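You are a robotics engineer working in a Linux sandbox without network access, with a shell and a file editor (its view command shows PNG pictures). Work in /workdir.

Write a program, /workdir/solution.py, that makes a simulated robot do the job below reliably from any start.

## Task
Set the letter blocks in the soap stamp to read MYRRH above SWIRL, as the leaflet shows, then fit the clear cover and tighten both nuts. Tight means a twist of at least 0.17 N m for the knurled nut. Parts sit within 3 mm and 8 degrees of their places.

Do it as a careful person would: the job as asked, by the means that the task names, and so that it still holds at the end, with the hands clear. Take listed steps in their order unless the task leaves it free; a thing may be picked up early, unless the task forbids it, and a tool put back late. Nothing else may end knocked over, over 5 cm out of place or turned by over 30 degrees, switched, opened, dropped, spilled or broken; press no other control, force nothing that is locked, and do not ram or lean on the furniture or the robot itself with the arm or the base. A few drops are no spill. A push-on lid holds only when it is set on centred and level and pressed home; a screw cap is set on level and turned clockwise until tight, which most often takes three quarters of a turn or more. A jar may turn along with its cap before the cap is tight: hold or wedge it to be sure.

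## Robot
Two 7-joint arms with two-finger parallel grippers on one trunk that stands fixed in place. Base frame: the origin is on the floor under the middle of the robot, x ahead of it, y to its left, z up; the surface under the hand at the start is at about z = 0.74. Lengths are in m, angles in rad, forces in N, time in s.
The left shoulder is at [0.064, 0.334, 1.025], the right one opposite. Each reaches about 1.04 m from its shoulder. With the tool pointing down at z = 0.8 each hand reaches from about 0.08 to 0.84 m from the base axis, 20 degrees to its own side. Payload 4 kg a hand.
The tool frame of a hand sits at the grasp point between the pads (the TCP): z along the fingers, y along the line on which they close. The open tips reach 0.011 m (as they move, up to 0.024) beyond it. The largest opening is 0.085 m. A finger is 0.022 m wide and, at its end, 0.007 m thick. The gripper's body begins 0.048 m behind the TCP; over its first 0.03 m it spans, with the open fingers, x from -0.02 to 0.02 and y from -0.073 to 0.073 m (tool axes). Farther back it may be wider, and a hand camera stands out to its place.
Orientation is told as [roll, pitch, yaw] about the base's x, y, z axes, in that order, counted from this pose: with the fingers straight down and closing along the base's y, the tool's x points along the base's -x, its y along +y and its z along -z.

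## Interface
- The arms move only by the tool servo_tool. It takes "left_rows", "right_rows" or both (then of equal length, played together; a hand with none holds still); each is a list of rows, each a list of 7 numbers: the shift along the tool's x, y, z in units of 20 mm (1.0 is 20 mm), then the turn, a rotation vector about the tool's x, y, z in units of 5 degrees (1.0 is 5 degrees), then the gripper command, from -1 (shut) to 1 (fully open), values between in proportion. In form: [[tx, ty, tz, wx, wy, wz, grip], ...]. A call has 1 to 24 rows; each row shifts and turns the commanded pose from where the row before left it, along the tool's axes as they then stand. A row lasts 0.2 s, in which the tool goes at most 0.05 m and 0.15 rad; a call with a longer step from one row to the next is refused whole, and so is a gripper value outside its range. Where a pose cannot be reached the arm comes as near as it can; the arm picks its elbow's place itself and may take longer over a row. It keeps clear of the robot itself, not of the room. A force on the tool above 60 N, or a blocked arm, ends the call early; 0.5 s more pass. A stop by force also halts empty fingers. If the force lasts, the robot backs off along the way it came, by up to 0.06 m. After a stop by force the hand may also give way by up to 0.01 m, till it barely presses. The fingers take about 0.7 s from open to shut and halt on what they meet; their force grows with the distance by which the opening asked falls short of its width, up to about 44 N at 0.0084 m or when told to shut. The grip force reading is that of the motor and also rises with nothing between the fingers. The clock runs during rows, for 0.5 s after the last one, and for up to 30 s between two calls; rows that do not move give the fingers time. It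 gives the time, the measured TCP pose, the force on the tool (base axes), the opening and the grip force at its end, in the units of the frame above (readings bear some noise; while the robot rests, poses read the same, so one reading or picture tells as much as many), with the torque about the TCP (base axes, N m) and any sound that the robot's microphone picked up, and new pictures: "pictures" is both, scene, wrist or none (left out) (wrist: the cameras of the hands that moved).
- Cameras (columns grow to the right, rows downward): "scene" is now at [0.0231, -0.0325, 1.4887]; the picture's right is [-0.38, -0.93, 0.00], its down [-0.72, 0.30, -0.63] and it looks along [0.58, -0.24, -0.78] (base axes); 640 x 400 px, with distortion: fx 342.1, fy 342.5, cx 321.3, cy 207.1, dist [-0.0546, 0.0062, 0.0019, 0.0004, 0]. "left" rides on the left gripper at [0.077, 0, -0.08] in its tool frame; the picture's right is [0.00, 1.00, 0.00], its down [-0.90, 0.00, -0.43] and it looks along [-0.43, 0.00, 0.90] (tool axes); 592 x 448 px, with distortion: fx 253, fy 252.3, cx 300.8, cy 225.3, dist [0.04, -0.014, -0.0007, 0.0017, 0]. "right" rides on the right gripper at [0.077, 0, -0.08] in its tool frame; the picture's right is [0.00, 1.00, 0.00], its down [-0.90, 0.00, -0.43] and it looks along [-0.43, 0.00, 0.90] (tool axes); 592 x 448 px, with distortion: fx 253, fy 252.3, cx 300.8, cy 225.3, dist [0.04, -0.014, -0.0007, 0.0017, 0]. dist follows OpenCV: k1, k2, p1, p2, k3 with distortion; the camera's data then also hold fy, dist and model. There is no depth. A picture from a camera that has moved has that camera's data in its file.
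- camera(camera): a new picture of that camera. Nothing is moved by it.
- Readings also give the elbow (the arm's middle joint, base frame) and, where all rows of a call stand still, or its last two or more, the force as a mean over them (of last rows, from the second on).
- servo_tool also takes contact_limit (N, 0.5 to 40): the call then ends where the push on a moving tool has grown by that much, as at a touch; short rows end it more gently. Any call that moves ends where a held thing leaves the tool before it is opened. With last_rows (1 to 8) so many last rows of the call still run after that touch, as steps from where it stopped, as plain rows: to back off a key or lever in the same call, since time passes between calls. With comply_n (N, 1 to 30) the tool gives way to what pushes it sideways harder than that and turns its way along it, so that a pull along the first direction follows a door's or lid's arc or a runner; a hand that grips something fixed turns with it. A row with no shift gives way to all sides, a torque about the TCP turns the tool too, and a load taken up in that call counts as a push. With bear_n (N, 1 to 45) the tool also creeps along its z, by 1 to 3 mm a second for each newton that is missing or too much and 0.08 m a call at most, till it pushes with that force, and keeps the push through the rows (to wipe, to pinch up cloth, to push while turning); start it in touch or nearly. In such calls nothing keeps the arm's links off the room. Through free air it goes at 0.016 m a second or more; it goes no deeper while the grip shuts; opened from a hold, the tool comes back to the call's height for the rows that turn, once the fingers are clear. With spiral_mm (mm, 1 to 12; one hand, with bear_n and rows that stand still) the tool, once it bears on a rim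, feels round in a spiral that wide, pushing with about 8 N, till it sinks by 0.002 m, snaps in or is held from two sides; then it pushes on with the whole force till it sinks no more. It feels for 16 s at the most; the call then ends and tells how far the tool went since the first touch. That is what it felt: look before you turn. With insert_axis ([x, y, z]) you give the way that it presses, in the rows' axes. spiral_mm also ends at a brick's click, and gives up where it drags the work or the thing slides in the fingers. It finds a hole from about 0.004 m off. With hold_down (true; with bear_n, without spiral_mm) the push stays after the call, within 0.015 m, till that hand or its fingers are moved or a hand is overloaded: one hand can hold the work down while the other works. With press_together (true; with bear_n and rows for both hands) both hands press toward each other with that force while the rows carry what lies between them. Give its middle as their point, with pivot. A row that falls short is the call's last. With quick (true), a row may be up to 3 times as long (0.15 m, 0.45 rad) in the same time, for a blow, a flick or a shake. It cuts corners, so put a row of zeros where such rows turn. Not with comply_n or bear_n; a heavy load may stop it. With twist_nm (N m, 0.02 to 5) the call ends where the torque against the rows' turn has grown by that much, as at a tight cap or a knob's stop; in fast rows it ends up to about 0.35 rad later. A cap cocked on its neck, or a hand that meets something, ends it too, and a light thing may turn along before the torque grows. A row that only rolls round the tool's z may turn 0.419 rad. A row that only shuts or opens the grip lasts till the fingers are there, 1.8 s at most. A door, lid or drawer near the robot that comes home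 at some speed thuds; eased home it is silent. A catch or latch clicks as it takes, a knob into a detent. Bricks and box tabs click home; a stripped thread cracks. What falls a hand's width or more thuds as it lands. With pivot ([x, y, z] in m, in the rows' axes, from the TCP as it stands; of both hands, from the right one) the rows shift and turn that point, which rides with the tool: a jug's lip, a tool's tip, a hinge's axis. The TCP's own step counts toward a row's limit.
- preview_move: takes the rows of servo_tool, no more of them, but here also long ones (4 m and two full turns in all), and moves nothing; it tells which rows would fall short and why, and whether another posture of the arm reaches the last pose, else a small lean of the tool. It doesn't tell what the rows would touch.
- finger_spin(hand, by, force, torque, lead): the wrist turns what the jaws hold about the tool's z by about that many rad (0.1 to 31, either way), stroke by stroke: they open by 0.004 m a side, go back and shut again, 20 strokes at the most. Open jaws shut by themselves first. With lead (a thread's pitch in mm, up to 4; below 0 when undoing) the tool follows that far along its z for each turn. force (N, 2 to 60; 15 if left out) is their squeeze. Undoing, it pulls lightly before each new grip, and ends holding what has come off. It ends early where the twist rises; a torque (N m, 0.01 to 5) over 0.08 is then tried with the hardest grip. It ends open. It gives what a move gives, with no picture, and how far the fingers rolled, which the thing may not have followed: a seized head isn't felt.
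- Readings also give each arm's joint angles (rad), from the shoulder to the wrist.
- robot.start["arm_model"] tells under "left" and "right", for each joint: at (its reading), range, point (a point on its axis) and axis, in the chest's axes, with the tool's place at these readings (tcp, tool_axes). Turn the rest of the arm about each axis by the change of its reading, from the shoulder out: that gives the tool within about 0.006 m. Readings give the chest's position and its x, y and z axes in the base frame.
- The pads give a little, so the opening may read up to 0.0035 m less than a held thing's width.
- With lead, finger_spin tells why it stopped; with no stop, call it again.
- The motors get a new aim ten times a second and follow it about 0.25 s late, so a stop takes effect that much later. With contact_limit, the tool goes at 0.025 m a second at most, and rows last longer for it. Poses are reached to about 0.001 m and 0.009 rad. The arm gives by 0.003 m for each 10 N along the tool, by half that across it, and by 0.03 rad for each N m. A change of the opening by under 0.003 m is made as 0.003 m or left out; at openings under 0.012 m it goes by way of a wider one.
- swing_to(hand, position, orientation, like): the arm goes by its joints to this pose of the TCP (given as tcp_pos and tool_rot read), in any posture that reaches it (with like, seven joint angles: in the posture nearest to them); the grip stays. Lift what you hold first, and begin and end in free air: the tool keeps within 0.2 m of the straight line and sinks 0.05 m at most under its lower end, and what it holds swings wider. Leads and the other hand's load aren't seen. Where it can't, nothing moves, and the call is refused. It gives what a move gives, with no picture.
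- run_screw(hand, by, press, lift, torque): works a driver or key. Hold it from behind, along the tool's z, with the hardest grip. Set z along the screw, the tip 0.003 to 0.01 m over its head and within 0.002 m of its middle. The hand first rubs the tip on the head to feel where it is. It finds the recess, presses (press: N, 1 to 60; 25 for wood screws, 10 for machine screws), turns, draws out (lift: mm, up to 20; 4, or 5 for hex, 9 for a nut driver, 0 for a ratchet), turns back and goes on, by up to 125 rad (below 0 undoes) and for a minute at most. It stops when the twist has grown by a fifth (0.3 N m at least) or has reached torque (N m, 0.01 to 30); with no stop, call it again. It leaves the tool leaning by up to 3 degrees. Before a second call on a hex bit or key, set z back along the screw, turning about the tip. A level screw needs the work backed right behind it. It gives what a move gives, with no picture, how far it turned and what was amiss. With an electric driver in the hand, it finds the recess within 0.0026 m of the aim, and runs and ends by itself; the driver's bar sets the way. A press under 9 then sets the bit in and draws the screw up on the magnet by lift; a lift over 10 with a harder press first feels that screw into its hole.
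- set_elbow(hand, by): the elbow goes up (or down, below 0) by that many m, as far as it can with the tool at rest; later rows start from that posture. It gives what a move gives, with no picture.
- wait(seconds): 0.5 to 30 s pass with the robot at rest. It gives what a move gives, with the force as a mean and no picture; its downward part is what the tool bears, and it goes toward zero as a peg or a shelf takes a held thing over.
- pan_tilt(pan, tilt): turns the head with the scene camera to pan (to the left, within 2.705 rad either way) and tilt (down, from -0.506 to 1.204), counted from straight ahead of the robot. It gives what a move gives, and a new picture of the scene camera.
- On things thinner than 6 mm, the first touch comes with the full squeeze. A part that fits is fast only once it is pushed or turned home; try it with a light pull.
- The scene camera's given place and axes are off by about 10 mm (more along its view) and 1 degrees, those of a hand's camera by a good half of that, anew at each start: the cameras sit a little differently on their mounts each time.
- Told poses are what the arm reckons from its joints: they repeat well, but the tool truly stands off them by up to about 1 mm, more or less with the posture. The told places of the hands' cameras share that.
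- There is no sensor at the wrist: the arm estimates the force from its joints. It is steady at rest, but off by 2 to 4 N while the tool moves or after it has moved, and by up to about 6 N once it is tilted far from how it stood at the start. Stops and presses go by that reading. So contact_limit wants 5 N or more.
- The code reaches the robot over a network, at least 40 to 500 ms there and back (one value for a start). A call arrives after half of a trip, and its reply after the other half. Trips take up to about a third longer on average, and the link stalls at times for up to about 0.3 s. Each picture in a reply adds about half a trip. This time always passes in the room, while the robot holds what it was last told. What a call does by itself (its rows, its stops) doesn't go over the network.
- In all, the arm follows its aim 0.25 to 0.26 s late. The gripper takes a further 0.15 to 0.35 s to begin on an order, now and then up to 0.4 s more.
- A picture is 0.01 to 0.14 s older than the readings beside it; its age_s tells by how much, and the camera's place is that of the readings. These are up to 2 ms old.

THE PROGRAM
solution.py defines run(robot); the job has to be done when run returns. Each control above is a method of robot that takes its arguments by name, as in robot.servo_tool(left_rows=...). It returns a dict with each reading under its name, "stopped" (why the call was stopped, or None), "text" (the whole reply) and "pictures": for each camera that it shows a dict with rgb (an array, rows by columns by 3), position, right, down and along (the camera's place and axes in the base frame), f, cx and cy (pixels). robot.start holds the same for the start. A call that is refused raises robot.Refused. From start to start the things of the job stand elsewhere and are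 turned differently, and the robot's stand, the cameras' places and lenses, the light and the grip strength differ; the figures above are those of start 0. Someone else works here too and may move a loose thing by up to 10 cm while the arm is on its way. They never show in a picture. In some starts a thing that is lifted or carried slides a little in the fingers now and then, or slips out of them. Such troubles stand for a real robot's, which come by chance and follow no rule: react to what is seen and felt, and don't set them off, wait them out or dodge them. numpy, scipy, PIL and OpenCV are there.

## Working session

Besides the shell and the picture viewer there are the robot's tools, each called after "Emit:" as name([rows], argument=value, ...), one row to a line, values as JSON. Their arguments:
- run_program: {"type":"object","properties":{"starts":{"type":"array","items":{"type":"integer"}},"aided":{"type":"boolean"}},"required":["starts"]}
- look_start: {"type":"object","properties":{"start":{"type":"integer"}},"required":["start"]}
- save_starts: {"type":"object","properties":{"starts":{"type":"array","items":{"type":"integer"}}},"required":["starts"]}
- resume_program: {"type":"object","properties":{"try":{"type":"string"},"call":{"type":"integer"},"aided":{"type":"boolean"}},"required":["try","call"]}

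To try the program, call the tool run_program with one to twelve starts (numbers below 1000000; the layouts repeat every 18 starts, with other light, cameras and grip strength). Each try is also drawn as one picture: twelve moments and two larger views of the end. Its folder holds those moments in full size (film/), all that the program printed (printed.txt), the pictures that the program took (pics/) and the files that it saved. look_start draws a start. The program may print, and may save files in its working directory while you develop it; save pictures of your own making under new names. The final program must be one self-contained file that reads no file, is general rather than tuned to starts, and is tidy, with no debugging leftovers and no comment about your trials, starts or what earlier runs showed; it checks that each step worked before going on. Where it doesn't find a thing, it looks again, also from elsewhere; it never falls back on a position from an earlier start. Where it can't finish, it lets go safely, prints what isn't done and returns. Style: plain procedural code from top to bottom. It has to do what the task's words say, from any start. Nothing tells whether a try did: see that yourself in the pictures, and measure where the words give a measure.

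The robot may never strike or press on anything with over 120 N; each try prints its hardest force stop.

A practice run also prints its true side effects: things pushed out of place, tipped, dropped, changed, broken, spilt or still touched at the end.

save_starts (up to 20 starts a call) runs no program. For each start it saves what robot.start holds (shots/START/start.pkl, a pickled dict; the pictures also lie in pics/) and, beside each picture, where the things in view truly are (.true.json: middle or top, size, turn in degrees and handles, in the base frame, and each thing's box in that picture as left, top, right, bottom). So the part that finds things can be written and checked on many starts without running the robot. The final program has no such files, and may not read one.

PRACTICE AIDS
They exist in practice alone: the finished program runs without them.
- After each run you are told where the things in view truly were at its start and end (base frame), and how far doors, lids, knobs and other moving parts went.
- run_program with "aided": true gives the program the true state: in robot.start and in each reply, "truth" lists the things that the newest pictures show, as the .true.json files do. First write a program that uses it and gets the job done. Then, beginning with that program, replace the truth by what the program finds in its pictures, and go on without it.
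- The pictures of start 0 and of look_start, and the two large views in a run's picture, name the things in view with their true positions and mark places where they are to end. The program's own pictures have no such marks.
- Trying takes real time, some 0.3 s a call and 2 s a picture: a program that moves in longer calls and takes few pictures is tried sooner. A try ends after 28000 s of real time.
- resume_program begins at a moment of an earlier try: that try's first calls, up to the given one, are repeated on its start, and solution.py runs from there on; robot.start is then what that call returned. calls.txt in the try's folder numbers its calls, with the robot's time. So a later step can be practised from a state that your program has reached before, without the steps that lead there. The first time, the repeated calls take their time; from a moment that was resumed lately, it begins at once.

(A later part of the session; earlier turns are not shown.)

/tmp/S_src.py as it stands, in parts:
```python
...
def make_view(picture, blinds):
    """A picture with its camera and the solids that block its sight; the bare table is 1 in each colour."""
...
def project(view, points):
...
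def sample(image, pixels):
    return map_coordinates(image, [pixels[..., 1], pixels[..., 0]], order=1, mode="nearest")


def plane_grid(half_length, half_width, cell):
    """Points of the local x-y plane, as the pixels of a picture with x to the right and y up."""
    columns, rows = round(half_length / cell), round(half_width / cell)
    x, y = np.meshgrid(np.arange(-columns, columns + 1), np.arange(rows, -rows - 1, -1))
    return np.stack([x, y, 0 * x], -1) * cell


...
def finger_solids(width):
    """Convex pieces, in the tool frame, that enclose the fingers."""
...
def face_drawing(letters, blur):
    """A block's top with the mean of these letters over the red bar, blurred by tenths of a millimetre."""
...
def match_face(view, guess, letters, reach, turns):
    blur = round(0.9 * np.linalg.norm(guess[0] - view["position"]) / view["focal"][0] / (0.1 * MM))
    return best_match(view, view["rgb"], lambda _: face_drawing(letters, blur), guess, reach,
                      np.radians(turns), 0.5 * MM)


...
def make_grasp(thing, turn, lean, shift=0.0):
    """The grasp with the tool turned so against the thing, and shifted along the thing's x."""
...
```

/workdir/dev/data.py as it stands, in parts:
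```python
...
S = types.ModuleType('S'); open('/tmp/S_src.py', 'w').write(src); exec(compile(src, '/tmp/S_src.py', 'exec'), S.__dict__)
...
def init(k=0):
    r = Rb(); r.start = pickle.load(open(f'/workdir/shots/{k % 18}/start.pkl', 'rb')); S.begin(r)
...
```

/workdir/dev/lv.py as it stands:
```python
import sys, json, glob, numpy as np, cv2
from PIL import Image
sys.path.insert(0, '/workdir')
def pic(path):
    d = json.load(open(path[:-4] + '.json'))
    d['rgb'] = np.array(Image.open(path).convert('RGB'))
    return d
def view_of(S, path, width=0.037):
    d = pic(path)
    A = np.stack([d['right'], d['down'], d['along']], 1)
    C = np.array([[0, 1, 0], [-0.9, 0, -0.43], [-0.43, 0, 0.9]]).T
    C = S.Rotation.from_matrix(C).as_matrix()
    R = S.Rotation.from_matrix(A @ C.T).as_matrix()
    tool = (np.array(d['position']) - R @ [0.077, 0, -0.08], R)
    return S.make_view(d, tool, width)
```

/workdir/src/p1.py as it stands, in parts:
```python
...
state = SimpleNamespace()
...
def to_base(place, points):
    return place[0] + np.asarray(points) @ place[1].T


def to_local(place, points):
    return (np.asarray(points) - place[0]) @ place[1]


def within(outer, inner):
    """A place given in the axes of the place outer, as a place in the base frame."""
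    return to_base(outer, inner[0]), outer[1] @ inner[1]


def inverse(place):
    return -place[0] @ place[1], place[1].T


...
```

View /workdir/dev/m.png

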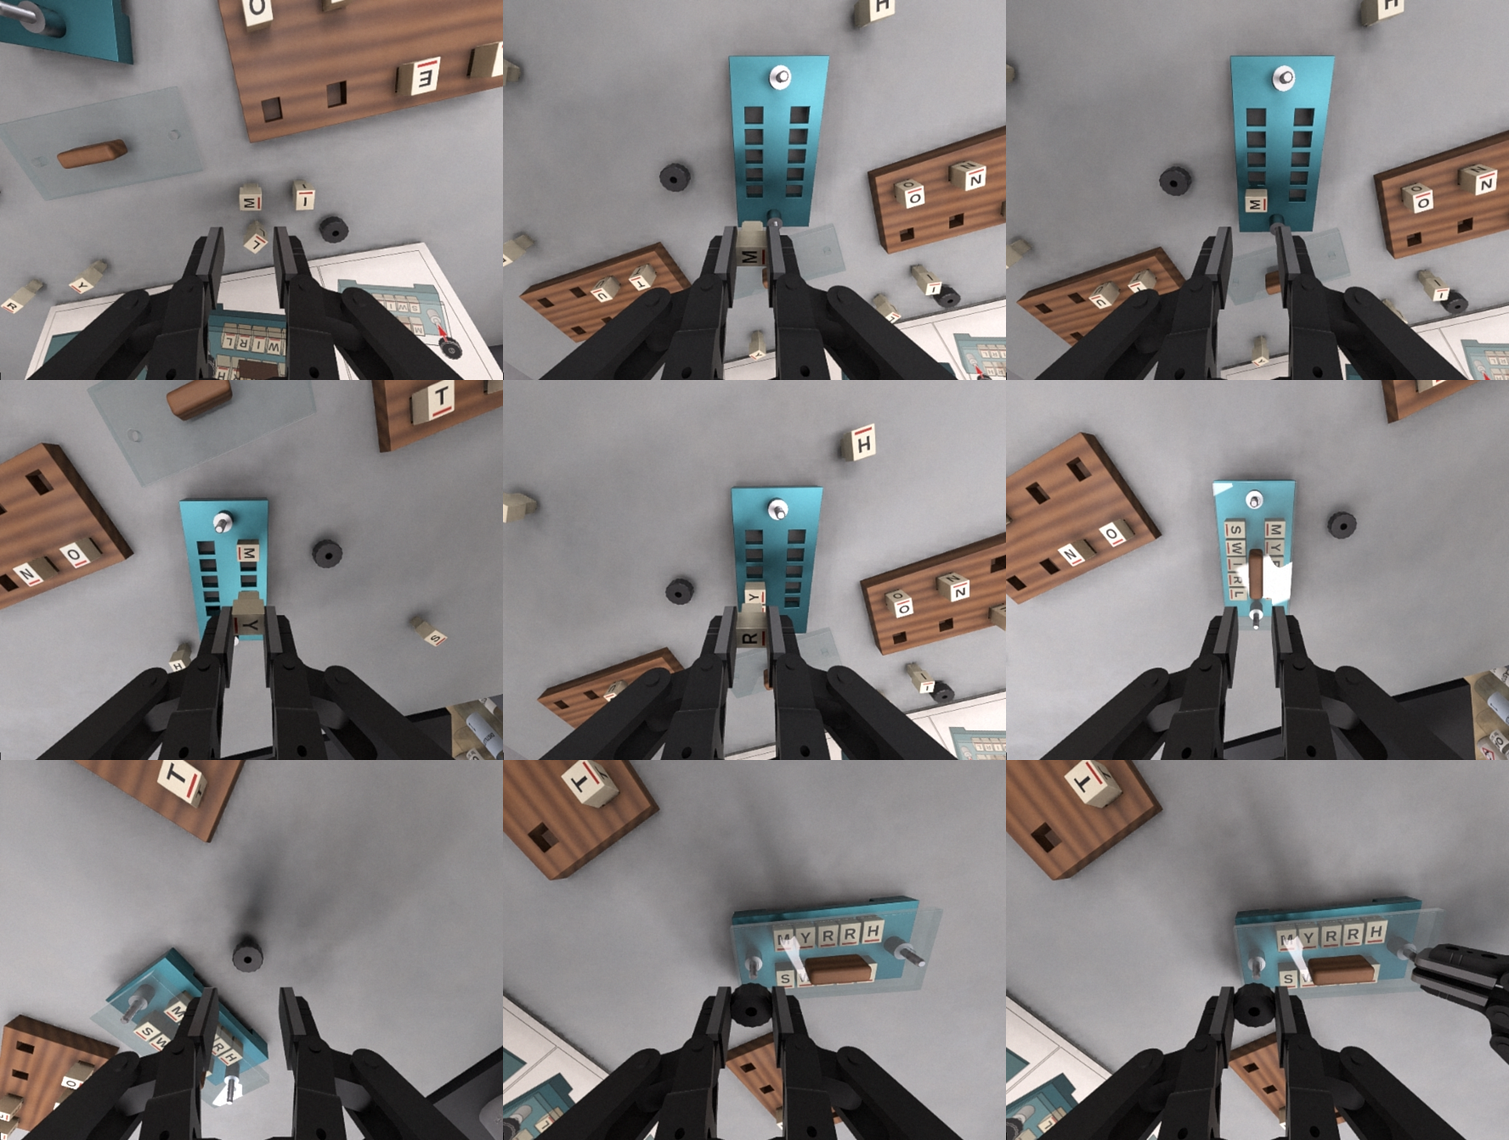

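```bash
cd /workdir/dev && cat > inhand.py <<'EOF'
from data import *
import lv
np.set_printoptions(suppress=True, linewidth=170)
def getview(f, me, width=0.018):
    d = pic(f); A = np.stack([d['right'], d['down'], d['along']], 1)
    a = np.arctan2(0.43, 0.9); a = np.radians(25.5)
    C = np.array([[0, 1, 0], [-np.cos(a), 0, -np.sin(a)], [-np.sin(a), 0, np.cos(a)]]).T
    R = S.Rotation.from_matrix(A @ C.T).as_matrix(); tool = (np.array(d['position']) - R @ [0.077, 0, -0.08], R)
    S.state.mount_error = me
    v = S.make_view(d, [S.to_base(tool, s) for s in S.finger_solids(width)]); v['tool'] = tool
    return v
def fit_held(v, hold, letter, free):
    grid = S.plane_grid(6.5e-3, 8e-3, 0.5e-3); tpl = S.face_drawing(letter, 5); tpl = (tpl - tpl.mean((0, 1))); tpl /= np.linalg.norm(tpl)
    def place(x):
        w = np.zeros(6); w[free] = x
        return hold[0] + w[:3], S.Rotation.from_rotvec(w[3:]).as_matrix() @ hold[1]
    def err(x):
        px = S.project(v, S.to_base(S.within(v['tool'], place(x)), grid))
        im = np.dstack([S.sample(v['rgb'][..., c], px) for c in range(3)]); im -= im.mean((0, 1))
        return (im / np.linalg.norm(im) - tpl).ravel()
    r = S.least_squares(lambda y: err(y * 1e-3), np.zeros(len(free)), diff_step=None, x_scale=[1 if i < 3 else 30 for i in free], jac='3-point')
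    return place(r.x * 1e-3), 1 - r.cost, r.x
if __name__ == '__main__':
    init(0); me = np.array([2.5, -3.1, -3., 0.2, 14.7, 13.2]) * 1e-3; S.state.calibrated = True
    files = sorted(glob.glob('/workdir/runs/020_start0/pics/*_right.png'))
    slot = 0
    for f in files[15:52]:
        v = getview(f, me)
        best = None
        for turn in (0, np.pi):
            t = S.SimpleNamespace(kind='block', place=(np.zeros(3), np.eye(3))); g = S.make_grasp(t, turn, 0, 0.004); hold = S.inverse(g.tool)
            for L in 'MYRHSWIL':
                sc, pl = S.match_face(v, S.within(v['tool'], hold), L, 0.003, [0])
                if best is None or sc > best[0]: best = sc, L, turn, hold, S.to_local(v['tool'], pl[0])
        if best[0] < 0.75: continue
        sc, L, turn, hold, p = best
        a = fit_held(v, hold, L, [0, 1]); b = fit_held(v, hold, L, [0, 1, 2]); c = fit_held(v, hold, L, [0, 1, 2, 4])
        print(f[-13:-10], L, round(turn), round(sc, 2), ((p - hold[0]) * 1e3).round(2)[:2], '| xy', a[2].round(2), round(a[1], 3), '| xyz', b[2].round(2), '| xyzp', c[2].round(2), round(c[1], 3), 'toolrot', S.Rotation.from_matrix(v['tool'][1] @ S.FINGERS_DOWN).as_euler('xyz').round(3)[:2])
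EOF
python3 inhand.py
```

```text
052 M 3 0.86 [-1.87 -0.42] | xy [-1.85 -0.39] 0.882 | xyz [-1.14 -0.41 -0.77] | xyzp [ 1.01 -0.44 -3.14 43.15] 0.888 toolrot [-0.001  0.002]
084 Y 0 0.87 [-1.34 -0.48] | xy [-1.34 -0.48] 0.876 | xyz [-2.32 -0.58  1.18] | xyzp [-1.46 -0.51  0.12 54.02] 0.886 toolrot [0.004 0.003]
106 R 3 0.89 [-3.   -0.43] | xy [-3.05 -0.4 ] 0.893 | xyz [-1.48 -0.4  -1.67] | xyzp [-0.88 -0.39 -2.36 29.52] 0.9 toolrot [-0.001 -0.001]
125 R 0 0.88 [-2.58 -0.52] | xy [-2.61 -0.55] 0.873 | xyz [-1.56 -0.46 -1.24] | xyzp [-1.36 -0.45 -1.47 10.32] 0.875 toolrot [-0.001  0.001]
142 H 3 0.86 [-3.   -0.27] | xy [-0.06 -0.19] 0.224 | xyz [-17.71   0.42  21.42] | xyzp [-2.98 -0.27 -0.16 27.91] 0.885 toolrot [-0.002  0.001]
164 S 0 0.88 [-0.71 -0.55] | xy [-0.73 -0.59] 0.891 | xyz [-0.19 -0.56 -0.64] | xyzp [ 0.53 -0.5  -1.54 33.2 ] 0.894 toolrot [ 0.002 -0.002]
183 W 3 0.85 [-0.64 -0.31] | xy [-0.61 -0.31] 0.867 | xyz [-0.13 -0.31 -0.54] | xyzp [-0.31 -0.31 -0.34 -4.51] 0.867 toolrot [0. 0.]
199 I 0 0.88 [-0.36 -0.56] | xy [-0.38 -0.57] 0.893 | xyz [-1.04 -0.64  0.81] | xyzp [ 0.63 -0.45 -1.25 67.04] 0.897 toolrot [-0. -0.]
216 R 0 0.87 [-2.73 -0.47] | xy [-2.75 -0.49] 0.885 | xyz [-1.77 -0.43 -1.16] | xyzp [-1.4  -0.4  -1.6  29.05] 0.889 toolrot [-0.002  0.002]
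235 L 0 0.87 [ 1.35 -0.43] | xy [ 1.28 -0.42] 0.883 | xyz [-0.3  -0.59  1.94] | xyzp [ -1.26  -0.69   3.15 -23.84] 0.888 toolrot [0.006 0.002]
258 L 0 0.88 [-2.06 -0.59] | xy [-2.12 -0.61] 0.889 | xyz [-2.46 -0.64  0.41] | xyzp [ -2.75  -0.66   0.75 -25.57] 0.889 toolrot [-0.001  0.002]
```

```bash
cd /workdir && ls && ls dev src runs && cat src/p1.py src/p2.py
```

```text
dev
pics
runs
shots
solution.py
src
start0
dev:
avg.pkl
base.py
base2.py
cal0.py
cal004.npy
cal1.py
data.py
dbg.py
e1.py
e10.py
e11.py
e12.py
e13.py
e14.py
e2.py
e3.py
e4.py
e5.py
e6.py
e7.py
e8.py
e9.py
hold.py
inhand.py
lay.py
lv.py
m.png
m1.py
m2.png
m2.py
m3.py
mk.sh
mont.py
scenes0.png
scenes1.png
scenes2.png
t1.py
t10.py
t11.py
t12.py
t2.py
t3.py
t4.py
t5.py
t6.py
t7.py
t8.py
t9.py
tab.py
trace.py
vis.py

runs:
002_start4
003_start0
004_start0
005_start0
006_start0
007_start0
008_start0
009_start0
010_start0
011_start0
012_start0
013_start0
014_start0
015_start0
016_start0
017_start0
018_start0
019_start10
019_start13
019_start2
019_start4
019_start5
020_start0

src:
p1.py
p2.py
p3.py
p4.py
p5.py
p6.py
p7.py
"""Sets the soap stamp to MYRRH above SWIRL, fits the clear cover and tightens both nuts.

The right hand does the work and looks with its own camera; the left hand steadies the stamp.
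Lengths are in metres and angles in radians, unless a name or comment says millimetres.
A place is a pair (origin, rotation matrix) in the base frame.
"""
import functools
import itertools
import math
from types import SimpleNamespace

import cv2
import numpy as np
from scipy.ndimage import map_coordinates
from scipy.optimize import least_squares
from scipy.spatial import ConvexHull
from scipy.spatial.transform import Rotation

MM = 0.001
UP = np.array([0.0, 0.0, 1.0])
TEXT = "MYRRHSWIRL"
TABLE, RACK_TOP, SAFE_HEIGHT = 0.74, 0.756, 0.806

# The stamp body: origin in the middle of its top face, x along the lines of text.
BODY_LENGTH, BODY_WIDTH, BODY_HEIGHT = 144 * MM, 70 * MM, 18 * MM
SOCKET_LENGTH, SOCKET_WIDTH = 12.4 * MM, 14.4 * MM
SOCKETS = np.array([[(i % 5 - 2) * 16.5, 18 if i < 5 else -18, 0] for i in range(10)]) * MM
STUDS = np.array([[-58, 0, 0], [58, 0, 0]]) * MM
COLLAR_HEIGHT, STUD_HEIGHT = 16 * MM, 37 * MM
COVER_SEAT, NUT_START, NUT_SEAT = 23 * MM, 46.5 * MM, 41 * MM

# A letter block: origin in the middle of its lettered top, x along the line of text.
HEAD_LENGTH, HEAD_WIDTH, HEAD_HEIGHT, BLOCK_HEIGHT = 15 * MM, 18 * MM, 16 * MM, 28.5 * MM
SHANK_LENGTH, SHANK_WIDTH, SHANK_END = 11 * MM, 13 * MM, 27 * MM

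# The letters on the blocks, spares included, each as one stroke of a pen (millimetres).
STROKES = {
    "A": [(-3.0, -2.4), (0.1, 5.0), (3.2, -2.4), (2.1, -0.3), (-2.1, -0.3)],
    "E": [(2.8, 4.6), (-2.2, 4.6), (-2.2, 1.3), (2.4, 1.3), (-2.2, 1.3), (-2.2, -2.2), (3.0, -2.2)],
    "H": [(-2.7, 4.6), (-2.7, -2.3), (-2.7, 1.3), (2.7, 1.3), (2.7, 4.6), (2.7, -2.3)],
    "I": [(0.0, 4.5), (0.0, -2.3)],
    "L": [(-2.0, 4.5), (-2.0, -2.3), (2.5, -2.3)],
    "M": [(-3.5, -2.4), (-3.2, 4.8), (0.0, -2.1), (3.2, 4.8), (3.5, -2.4)],
    "N": [(-2.7, -2.3), (-2.7, 4.7), (2.7, -2.5), (2.7, 4.6)],
    "O": [(-1.4, 4.5), (1.4, 4.5), (3.2, 2.8), (3.2, -0.6), (1.3, -2.4), (-1.3, -2.4), (-3.2, -0.6),
          (-3.2, 2.8), (-1.4, 4.5)],
    "R": [(-2.6, -2.4), (-2.6, 4.5), (1.2, 4.5), (2.7, 3.6), (2.9, 2.1), (1.3, 0.7), (-2.6, 0.7),
          (0.5, 0.7), (2.9, -2.5)],
    "S": [(2.3, 4.0), (1.0, 4.7), (-1.3, 4.7), (-2.7, 3.6), (-2.2, 2.0), (2.3, 0.7), (2.7, -1.0),
          (1.3, -2.3), (-1.4, -2.3), (-2.9, -1.2)],
    "T": [(-2.7, 4.5), (2.7, 4.5), (0.0, 4.5), (0.0, -2.4)],
    "U": [(-2.7, 4.5), (-2.7, -1.1), (-1.2, -2.3), (1.2, -2.3), (2.7, -1.1), (2.7, 4.5)],
    "W": [(-4.7, 4.7), (-2.5, -2.6), (0.0, 4.8), (2.5, -2.6), (4.7, 4.7)],
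    "Y": [(-2.7, 4.7), (0.0, 0.5), (0.0, -2.3), (0.0, 0.5), (2.7, 4.7)]}
BAR_OFFSET = 6.7 * MM

# A fallen block's axes for each part of its head that it can rest on; if it lies, its top faces x.
RESTS = {"face": np.array([[0.0, 0, 1], [1, 0, 0], [0, 1, 0]]),
         "side": np.array([[0.0, 0, 1], [0, -1, 0], [1, 0, 0]]),
         "top": np.diag([1.0, -1, -1])}

# The cover: origin in the middle of the plate's top face, x along its length.
COVER_LENGTH, COVER_WIDTH, COVER_THICKNESS = 144 * MM, 66 * MM, 6 * MM
HANDLE_LENGTH, HANDLE_WIDTH, HANDLE_HEIGHT = 38 * MM, 12 * MM, 24 * MM

# A nut: origin in the middle of its top face.
NUT_RADIUS, BOSS_RADIUS, BORE_RADIUS = 12.3 * MM, 7.5 * MM, 3 * MM
NUT_HEIGHT, KNURL_HEIGHT = 16 * MM, 11 * MM

LEAFLET_LEAN = math.radians(30)

FINGERS_DOWN = np.diag([-1.0, 1.0, -1.0])
FULL_OPENING = 0.085
UPPER_ARM, FOREARM, WRIST_TO_TCP = 0.4208, 0.3143, 0.3095

state = SimpleNamespace()


class Mishap(Exception):
    """A step went wrong and has to be begun again."""


class GiveUp(Exception):
    """The job cannot be finished."""


# ---------------------------------------------------------------- geometry

def about_z(angle):
    return Rotation.from_rotvec(angle * UP).as_matrix()


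def about_y(angle):
    return Rotation.from_rotvec([0, angle, 0]).as_matrix()


def wrap(angle):
    return (angle + math.pi) % (2 * math.pi) - math.pi


def heading(vector):
    return math.atan2(vector[1], vector[0])


def flat_distance(a, b):
    return math.hypot(a[0] - b[0], a[1] - b[1])


def turn_between(first, second):
    return Rotation.from_matrix(second @ first.T).as_rotvec()


def to_base(place, points):
    return place[0] + np.asarray(points) @ place[1].T


def to_local(place, points):
    return (np.asarray(points) - place[0]) @ place[1]


def within(outer, inner):
    """A place given in the axes of the place outer, as a place in the base frame."""
    return to_base(outer, inner[0]), outer[1] @ inner[1]


def inverse(place):
    return -place[0] @ place[1], place[1].T


def apart(first, second):
    """The distance and the angle between two places."""
    return np.linalg.norm(first[0] - second[0]), np.linalg.norm(turn_between(first[1], second[1]))


def level_place(x, y, z, yaw):
    return np.array([x, y, z]), about_z(yaw)


def raised(place, height):
    return place[0] + height * UP, place[1]


def tool_frame(yaw, lean=0.0):
    """Fingers down with the camera behind them as seen along yaw; a lean above 0 lifts the camera."""
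    return about_z(yaw) @ about_y(lean) @ FINGERS_DOWN


def box(xs, ys, zs):
    return np.array(list(itertools.product(xs, ys, zs)), float)


def drum(radius, zs, sides=24):
    angles = np.arange(sides) * 2 * math.pi / sides
    return np.array([[radius * math.cos(a), radius * math.sin(a), z] for a in angles for z in zs])


# ---------------------------------------------------------------- the arms

def tool_place(hand="right"):
    rotation = Rotation.from_euler("xyz", state.reading[hand + "_tool_rot"]).as_matrix()
    return np.array(state.reading[hand + "_tcp_pos"]), rotation @ FINGERS_DOWN


def joints(hand):
    return np.array(state.reading[hand + "_joint angles"])


def opening(hand="right"):
    return state.reading[hand + "_width"]


def tip_reach(width):
    """How far the finger tips stand beyond the TCP at this opening."""
    return 0.0105 + math.sqrt(0.0571 ** 2 - (0.0376 - (FULL_OPENING - width) / 2) ** 2) - 0.0433


def shoulder(hand):
    return state.chest + state.arms[hand]["point"][1]


def forward_kinematics(hand, angles):
    """The tool's place, and a point on and the axis of each joint."""
    arm = state.arms[hand]
    turns = Rotation.from_rotvec(arm["axis"] * (angles - arm["at"])[:, None]).as_matrix()
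    rotation, shift, points, axes = np.eye(3), state.chest, [], []
    for turn, point, axis in zip(turns, arm["point"], arm["axis"]):
        points.append(shift + rotation @ point)
        axes.append(rotation @ axis)
        shift = shift + rotation @ (point - turn @ point)
        rotation = rotation @ turn
    place = shift + rotation @ arm["tcp"], rotation @ arm["tool_axes"].T
    return place, np.array(points), np.array(axes)


def inverse_kinematics(hand, place, swivel):
    """Elbow-up joint angles for the tool's place with joint 3 at swivel, or None."""
    wrist = place[0] - WRIST_TO_TCP * place[1][:, 2] - shoulder(hand)
    reach = np.linalg.norm(wrist)
    if not 0.24 < reach < UPPER_ARM + FOREARM - 0.008:
        return None
    bend = math.acos((reach ** 2 - UPPER_ARM ** 2 - FOREARM ** 2) / (2 * UPPER_ARM * FOREARM))
    tilt = math.acos(wrist[2] / reach) - math.atan2(FOREARM * math.sin(bend),
                                                    UPPER_ARM + FOREARM * math.cos(bend))
    azimuth = heading(wrist) if hand == "right" else -heading(wrist)
    angles = np.array([azimuth, tilt, 0, bend, 0, max(0.3, math.pi - tilt - bend), 0])
    reached, _, axes = forward_kinematics(hand, angles)
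    angles[6] = turn_between(reached[1], place[1]) @ axes[6]
    for _ in range(40):
        reached, points, axes = forward_kinematics(hand, angles)
        error = np.r_[place[0] - reached[0], turn_between(reached[1], place[1]), swivel - angles[2]]
        if np.abs(error).max() < 1e-4:
            return wrap(angles)
        jacobian = np.vstack([np.cross(axes, reached[0] - points).T, axes.T, np.eye(7)[2]])
        step = np.linalg.solve(jacobian.T @ jacobian + 1e-6 * np.eye(7), jacobian.T @ error)
        angles = angles + step * min(1.0, 0.4 / np.abs(step).max())
    return None


def posture_ok(hand, angles):
    """Within the joints' ranges, with the elbow up and not out toward the shelves at the side."""
    if angles is None:
        return False
    limits = state.arms[hand]["range"]
    margin = np.array([0.1, 0.1, 0.1, 0.06, 0.15, 0.1, 0.15])
    if (angles < limits[:, 0] + margin).any() or (angles > limits[:, 1] - margin).any():
        return False
    elbow = forward_kinematics(hand, angles)[1][3]
    return abs(elbow[1]) < 0.39 + 1.5 * max(0.0, elbow[0] - 0.3) and abs(angles[5]) > 0.15


def find_posture(hand, places):
    """Joint angles for the first of these places from which the others can be reached too."""
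    for swivel in (0.3, 0.6, 0.0, 0.9, -0.3, 1.2):
        first = inverse_kinematics(hand, places[0], swivel)
        if not posture_ok(hand, first):
            continue
        others = (inverse_kinematics(hand, place, swivel) for place in places[1:])
        if all(posture_ok(hand, q) and np.abs(q - first).max() < 1.0 for q in others):
            return first
    return None


def take_reading(reply):
    """Keeps the readings, and notices when the load has left the fingers."""
    state.reading = {**state.reading, **reply}
    if state.load and (opening() < state.load.width - 7 * MM or "left the" in (reply["stopped"] or "")):
        state.lost_at, state.load, state.aim["right"] = tool_place()[0], None, tool_place()
        raise Mishap("the part slipped out of the fingers")
    return reply


def servo(hand, rows, **options):
    rows = [[float(value) for value in row] for row in rows]
    return take_reading(state.robot.servo_tool(**{hand + "_rows": rows}, **options))


def still_row(hand):
    return [0, 0, 0, 0, 0, 0, state.grip[hand]]


def set_opening(width, hand="right"):
    state.grip[hand] = min(1.0, 2 * width / FULL_OPENING - 1)
    servo(hand, [still_row(hand)])


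def glide(place, hand="right", step=0.03, **options):
    """Moves the tool on a straight line. True if it got there without being stopped."""
    start, rotation = state.aim[hand]
    shift = place[0] - start
    turn = Rotation.from_matrix(rotation.T @ place[1]).as_rotvec()
    count = max(1, math.ceil(np.linalg.norm(shift) / step), math.ceil(np.linalg.norm(turn) / 0.12))
    rows = []
    for _ in range(count):
        rows.append([*(rotation.T @ shift / count / 0.02), *(np.degrees(turn / count) / 5), state.grip[hand]])
        rotation = rotation @ Rotation.from_rotvec(turn / count).as_matrix()
    for first in range(0, count, 24):
        stopped = servo(hand, rows[first:first + 24], **options)["stopped"]
        if stopped:
            position, rotation = tool_place(hand)
            if "on the row's line" in stopped and shift.any():
                position = start + shift * ((position - start) @ shift) / (shift @ shift)
                rotation = place[1] if np.linalg.norm(turn) < 0.02 else rotation
            state.aim[hand] = position, rotation
            return False
    state.aim[hand] = place
    return True


def swing(hand, place, angles):
    """Goes by the joints to this place and posture. True if the tool got there."""
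    orientation = Rotation.from_matrix(place[1] @ FINGERS_DOWN).as_euler("xyz")
    try:
        reply = state.robot.swing_to(hand=hand, position=place[0].tolist(),
                                     orientation=orientation.tolist(), like=angles.tolist())
    except state.robot.Refused as refusal:
        print("swing refused:", refusal)
        return False
    take_reading(reply)
    arrived = np.linalg.norm(tool_place(hand)[0] - place[0]) < 0.004 and not reply["stopped"]
    state.aim[hand] = place if arrived else tool_place(hand)
    return arrived


def begin(robot):
    start = robot.start
    state.robot, state.reading = robot, dict(start)
    state.chest = np.array(start["chest position"])
    state.arms = {hand: {key: np.array(value, float) for key, value in arm.items()}
                  for hand, arm in start["arm_model"].items()}
    state.aim = {hand: tool_place(hand) for hand in ("left", "right")}
    state.grip = {"left": 1.0, "right": 1.0}
    state.mount_error, state.calibrated = np.zeros(6), False
    state.leaflets, state.things = [], []
    state.wood, state.racks = np.zeros((2, *MAP.shape[:2]), np.uint8)
    state.body, state.filled, state.covered, state.nutted = None, [], False, []
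    state.load, state.lost_at = None, None


# ---------------------------------------------------------------- pictures

def aim_view(view, mount_error):
    """The view with the camera where it truly sits, given its error on the mount."""
    position, axes = view["told"]
    turn = Rotation.from_rotvec(mount_error[3:]).as_matrix()
    return {**view, "position": position + axes @ mount_error[:3], "axes": axes @ turn}


def make_view(picture, blinds):
    """A picture with its camera and the solids that block its sight; the bare table is 1 in each colour."""
    told_axes = np.stack([picture["right"], picture["down"], picture["along"]], 1)
    view = aim_view({"rgb": picture["rgb"].astype(np.float32), "blinds": blinds,
                     "told": (np.array(picture["position"]), Rotation.from_matrix(told_axes).as_matrix()),
                     "focal": np.array([picture["f"], picture["fy"]]),
                     "centre": np.array([picture["cx"], picture["cy"]]),
                     "dist": np.array(picture["dist"], float)}, state.mount_error)
    pixels = project(view, plane_grid(0.24, 0.42, 0.004) + [0.55, -0.3, TABLE]).reshape(-1, 2)
    pixels = pixels[in_picture(view, pixels)].astype(int)
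    colours = view["rgb"][pixels[:, 1], pixels[:, 0]] if len(pixels) > 200 else view["rgb"].reshape(-1, 3)
    light = colours.mean(1)
    grey = (np.ptp(colours, axis=1) < 0.25 * light) & (light > 0.5 * np.percentile(light, 80))
    view["rgb"] /= np.median(colours[grey] if grey.any() else colours, axis=0).clip(1)
    return view


def look():
    blinds = [to_base(tool_place(), solid) for solid in finger_solids(opening())]
    if flat_distance(tool_place("left")[0], tool_place()[0]) < 0.2:
        blinds += [to_base(tool_place("left"), solid) for solid in finger_solids(opening("left"))]
    if state.load:
        solids = [to_base(tool_place(), solid) for solid in state.load.solids]
        blinds += solids[:1] if state.load.thing.kind == "cover" else solids
    return make_view(state.robot.camera(camera="right")["pictures"]["right"], blinds)


def project(view, points):
    local = (np.asarray(points) - view["position"]) @ view["axes"]
    depth = np.maximum(local[..., 2], 0.005)
    x, y = local[..., 0] / depth, local[..., 1] / depth
    k1, k2, p1, p2, k3 = view["dist"]
    r2 = np.minimum(x * x + y * y, 3.0)
    radial = 1 + r2 * (k1 + r2 * (k2 + r2 * k3))
    bent = np.stack([x * radial + 2 * p1 * x * y + p2 * (r2 + 2 * x * x),
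                     y * radial + 2 * p2 * x * y + p1 * (r2 + 2 * y * y)], -1)
    return bent * view["focal"] + view["centre"]


def on_level(view, pixel, z):
    """Where the ray through this pixel meets the level z."""
    bent = (np.asarray(pixel, float) - view["centre"]) / view["focal"]
    straight = cv2.undistortPoints(bent.reshape(1, 1, 2), np.eye(3), view["dist"]).ravel()
    ray = view["axes"] @ np.r_[straight, 1.0]
    return view["position"] + ray * (z - view["position"][2]) / min(ray[2], -0.05)


def in_picture(view, pixels, margin=2):
    rows, columns = view["rgb"].shape[:2]
    return ((pixels >= margin) & (pixels <= np.array([columns, rows]) - 1 - margin)).all(-1)


def sample(image, pixels):
    return map_coordinates(image, [pixels[..., 1], pixels[..., 0]], order=1, mode="nearest")


def plane_grid(half_length, half_width, cell):
    """Points of the local x-y plane, as the pixels of a picture with x to the right and y up."""
    columns, rows = round(half_length / cell), round(half_width / cell)
    x, y = np.meshgrid(np.arange(-columns, columns + 1), np.arange(rows, -rows - 1, -1))
    return np.stack([x, y, 0 * x], -1) * cell


def rectify(view, image, points):
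    pixels = project(view, points).astype(np.float32)
    return cv2.remap(image, pixels[..., 0], pixels[..., 1], cv2.INTER_LINEAR)


def smooth(image, sigma):
    return cv2.GaussianBlur(image.astype(np.float32), (0, 0), sigma)


def tealness(view):
    red, green, blue = cv2.split(view["rgb"])
    return smooth((green + blue) / 2 - red, 0.7)


def materials(view):
    """For each material, how much each pixel looks like it, from 0 to 1."""
    if "materials" not in view:
        red, green, blue = cv2.split(smooth(view["rgb"], 0.8))
        light = (red + green + blue) / 3
        warm, ruddy = (red - blue) / (light + 0.1), (red - green) / (light + 0.1)
        grey = ramp(-np.abs(warm), -0.09, -0.05) * ramp(light, 0.45, 0.6) + 1e-3
        relative = light * smooth(grey, 18) / smooth(grey * light, 18).clip(1e-4)
        wood = ramp(ruddy, 0.12, 0.3) * ramp(warm, 0.2, 0.4)
        sallow = ramp(warm - 1.2 * ruddy, 0.03, 0.09) * ramp(warm, 0.07, 0.15) * ramp(light, 0.2, 0.3)
        bright = ramp(relative, 1.12, 1.28) * ramp(warm, -0.01, 0.02)
        view["materials"] = {
            "teal": ramp(-warm, 0.15, 0.35) * ramp(light, 0.1, 0.2),
            "wood": wood,
            "cream": np.maximum(sallow, bright) * ramp(-ruddy, -0.16, -0.1),
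            "paper": ramp(light, 1.0, 1.2) * ramp(warm, 0.0, 0.03) * ramp(-warm, -0.2, -0.14)}
    return view["materials"]


def ramp(values, low, high):
    return ((values - low) / (high - low)).clip(0, 1)


def finger_solids(width):
    """Convex pieces, in the tool frame, that enclose the fingers."""
    tip, inner = tip_reach(width), width / 2
    pad = box((-0.0115, 0.0115), (inner, inner + 0.009), (tip - 0.038, tip))
    link = np.vstack([box((-0.016, 0.016), (inner, inner + 0.024), (tip - 0.05, tip - 0.033)),
                      box((-0.02, 0.02), (0.003, 0.075), (-0.06,))])
    return [pad, link, pad * [1, -1, 1], link * [1, -1, 1]]


def solids_mask(view, solids, grow=0):
    """The pixels that these convex solids cover."""
    mask = np.zeros(view["rgb"].shape[:2], np.uint8)
    for solid in solids:
        corners = np.round(project(view, solid).clip(-3000, 3000) * 8).astype(np.int32)
        cv2.fillConvexPoly(mask, cv2.convexHull(corners), 1, shift=3)
    return cv2.dilate(mask, np.ones((2 * grow + 1,) * 2, np.uint8))


def hidden_mask(view, solids=()):
    """The pixels behind the fingers, their load or these solids."""
    return solids_mask(view, view["blinds"], 4) | solids_mask(view, solids, 2)


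# ---------------------------------------------------------------- fitting outlines to edges

def polygon_marks(corners, spacing, gap=0.0):
    """Points along a closed polygon, gap away from its corners, and its direction at each."""
    points, directions = [], []
    for first, second in zip(corners, np.roll(corners, -1, axis=0)):
        length = np.linalg.norm(second - first)
        count = max(1, round((length - 2 * gap) / spacing))
        along = gap + (np.arange(count) + 0.5) / count * (length - 2 * gap)
        points.append(first + along[:, None] * (second - first) / length)
        directions.append(np.tile((second - first) / length, (count, 1)))
    return np.vstack(points), np.vstack(directions)


def rectangle(length, width):
    return np.array([[1, 1, 0], [-1, 1, 0], [-1, -1, 0], [1, -1, 0]]) * [length / 2, width / 2, 0]


def join_marks(marks):
    return tuple(np.vstack(part) for part in zip(*marks))


def find_edges(view, image, place, marks, reach, hidden, least_step):
    """For each visible mark, the steepest rise toward its left within reach pixels.

    Gives the marks that have one, its pixel and the normal there, and how many were visible.
    """
    points, directions = marks
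    pixels = project(view, to_base(place, points))
    tangents = project(view, to_base(place, points + 1e-4 * directions)) - pixels
    normals = tangents[:, ::-1] * [1, -1] / np.linalg.norm(tangents, axis=1, keepdims=True).clip(1e-9)
    visible = in_picture(view, pixels, reach + 2) & (sample(hidden, pixels) == 0)
    offsets = np.arange(-reach - 0.75, reach + 0.76, 0.25)
    profiles = sample(image, pixels[:, None] + offsets[:, None] * normals[:, None])
    slopes = profiles[:, 6:] - profiles[:, :-6]
    best = slopes.argmax(1)
    found = visible & (best > 0) & (best < slopes.shape[1] - 1) & (slopes.max(1) > least_step)
    near = np.abs(np.arange(slopes.shape[1]) - best[:, None]) <= 4
    weights = (slopes - 0.7 * slopes.max(1, keepdims=True)).clip(0) * near + 1e-12
    shifts = weights @ offsets[3:-3] / weights.sum(1)
    seen = pixels + shifts[:, None] * normals
    return (points[found], seen[found], normals[found]), int(visible.sum())


def edge_errors(view, place, edges):
    points, seen, normals = edges
    return ((project(view, to_base(place, points)) - seen) * normals).sum(1)


def solve(errors, guess, scale=0.4):
    return least_squares(errors, guess, loss="soft_l1", f_scale=scale, x_scale="jac", max_nfev=30).x


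# ---------------------------------------------------------------- the stamp body

def block_solids(place):
    head = box((-HEAD_LENGTH / 2, HEAD_LENGTH / 2), (-HEAD_WIDTH / 2, HEAD_WIDTH / 2), (0, -HEAD_HEIGHT))
    shank = box((-SHANK_LENGTH / 2, SHANK_LENGTH / 2), (-SHANK_WIDTH / 2, SHANK_WIDTH / 2),
                (-HEAD_HEIGHT, -SHANK_END))
    return [to_base(place, head), to_base(place, shank)]


def seat_place(body, slot):
    return to_base(body, SOCKETS[slot] + HEAD_HEIGHT * UP), body[1]


def cover_place(body):
    return raised(body, COVER_SEAT)


def nut_place(body, end, height=NUT_SEAT):
    return to_base(body, STUDS[end] + height * UP), body[1]


def body_marks():
    socket = rectangle(SOCKET_LENGTH, SOCKET_WIDTH)[::-1]
    marks = [polygon_marks(socket + SOCKETS[slot], 2.5 * MM, 1.5 * MM)
             for slot in range(len(TEXT)) if slot not in state.filled]
    return join_marks(marks + [polygon_marks(rectangle(BODY_LENGTH, BODY_WIDTH), 3 * MM, 3 * MM)])


def body_slab(body):
    return to_base(body, box((-BODY_LENGTH / 2, BODY_LENGTH / 2), (-BODY_WIDTH / 2, BODY_WIDTH / 2), (0, -12 * MM)))


def body_solids(body):
    """What stands up from the body's top face and cannot be seen through."""
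    solids = [block_solids(seat_place(body, slot))[0] for slot in state.filled]
    for stud in STUDS:
        solids.append(to_base(body, stud + drum(7.5 * MM, (0, COLLAR_HEIGHT), 12)))
        solids.append(to_base(body, stud + drum(3 * MM, (COLLAR_HEIGHT, STUD_HEIGHT), 8)))
    if state.covered:
        solids.append(cover_solids(cover_place(body))[0])
    return solids + [nut_solids(nut_place(body, end))[0] for end in state.nutted]


def fit_body(view, guess):
    """Refines the body's place on its edges. Gives the place, the share that fits, and the edges."""
    teal, marks = tealness(view), body_marks()
    values = np.r_[guess[0], heading(guess[1][:, 0])]
    height_weight = 1e5 if state.calibrated else 1.0
    for reach in (5, 3, 2, 1.5):
        body = level_place(*values)
        hidden = hidden_mask(view, body_solids(body))
        edges, visible = find_edges(view, teal, body, marks, reach, hidden, 0.02)
        if len(edges[0]) < 30:
            return guess, 0.0, edges
        values = solve(lambda v: np.r_[edge_errors(view, level_place(*v), edges),
                                       height_weight * (v[2] - guess[0][2])], values)
    body = level_place(*values)
    return body, (np.abs(edge_errors(view, body, edges)) < 0.8).sum() / visible, edges
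```

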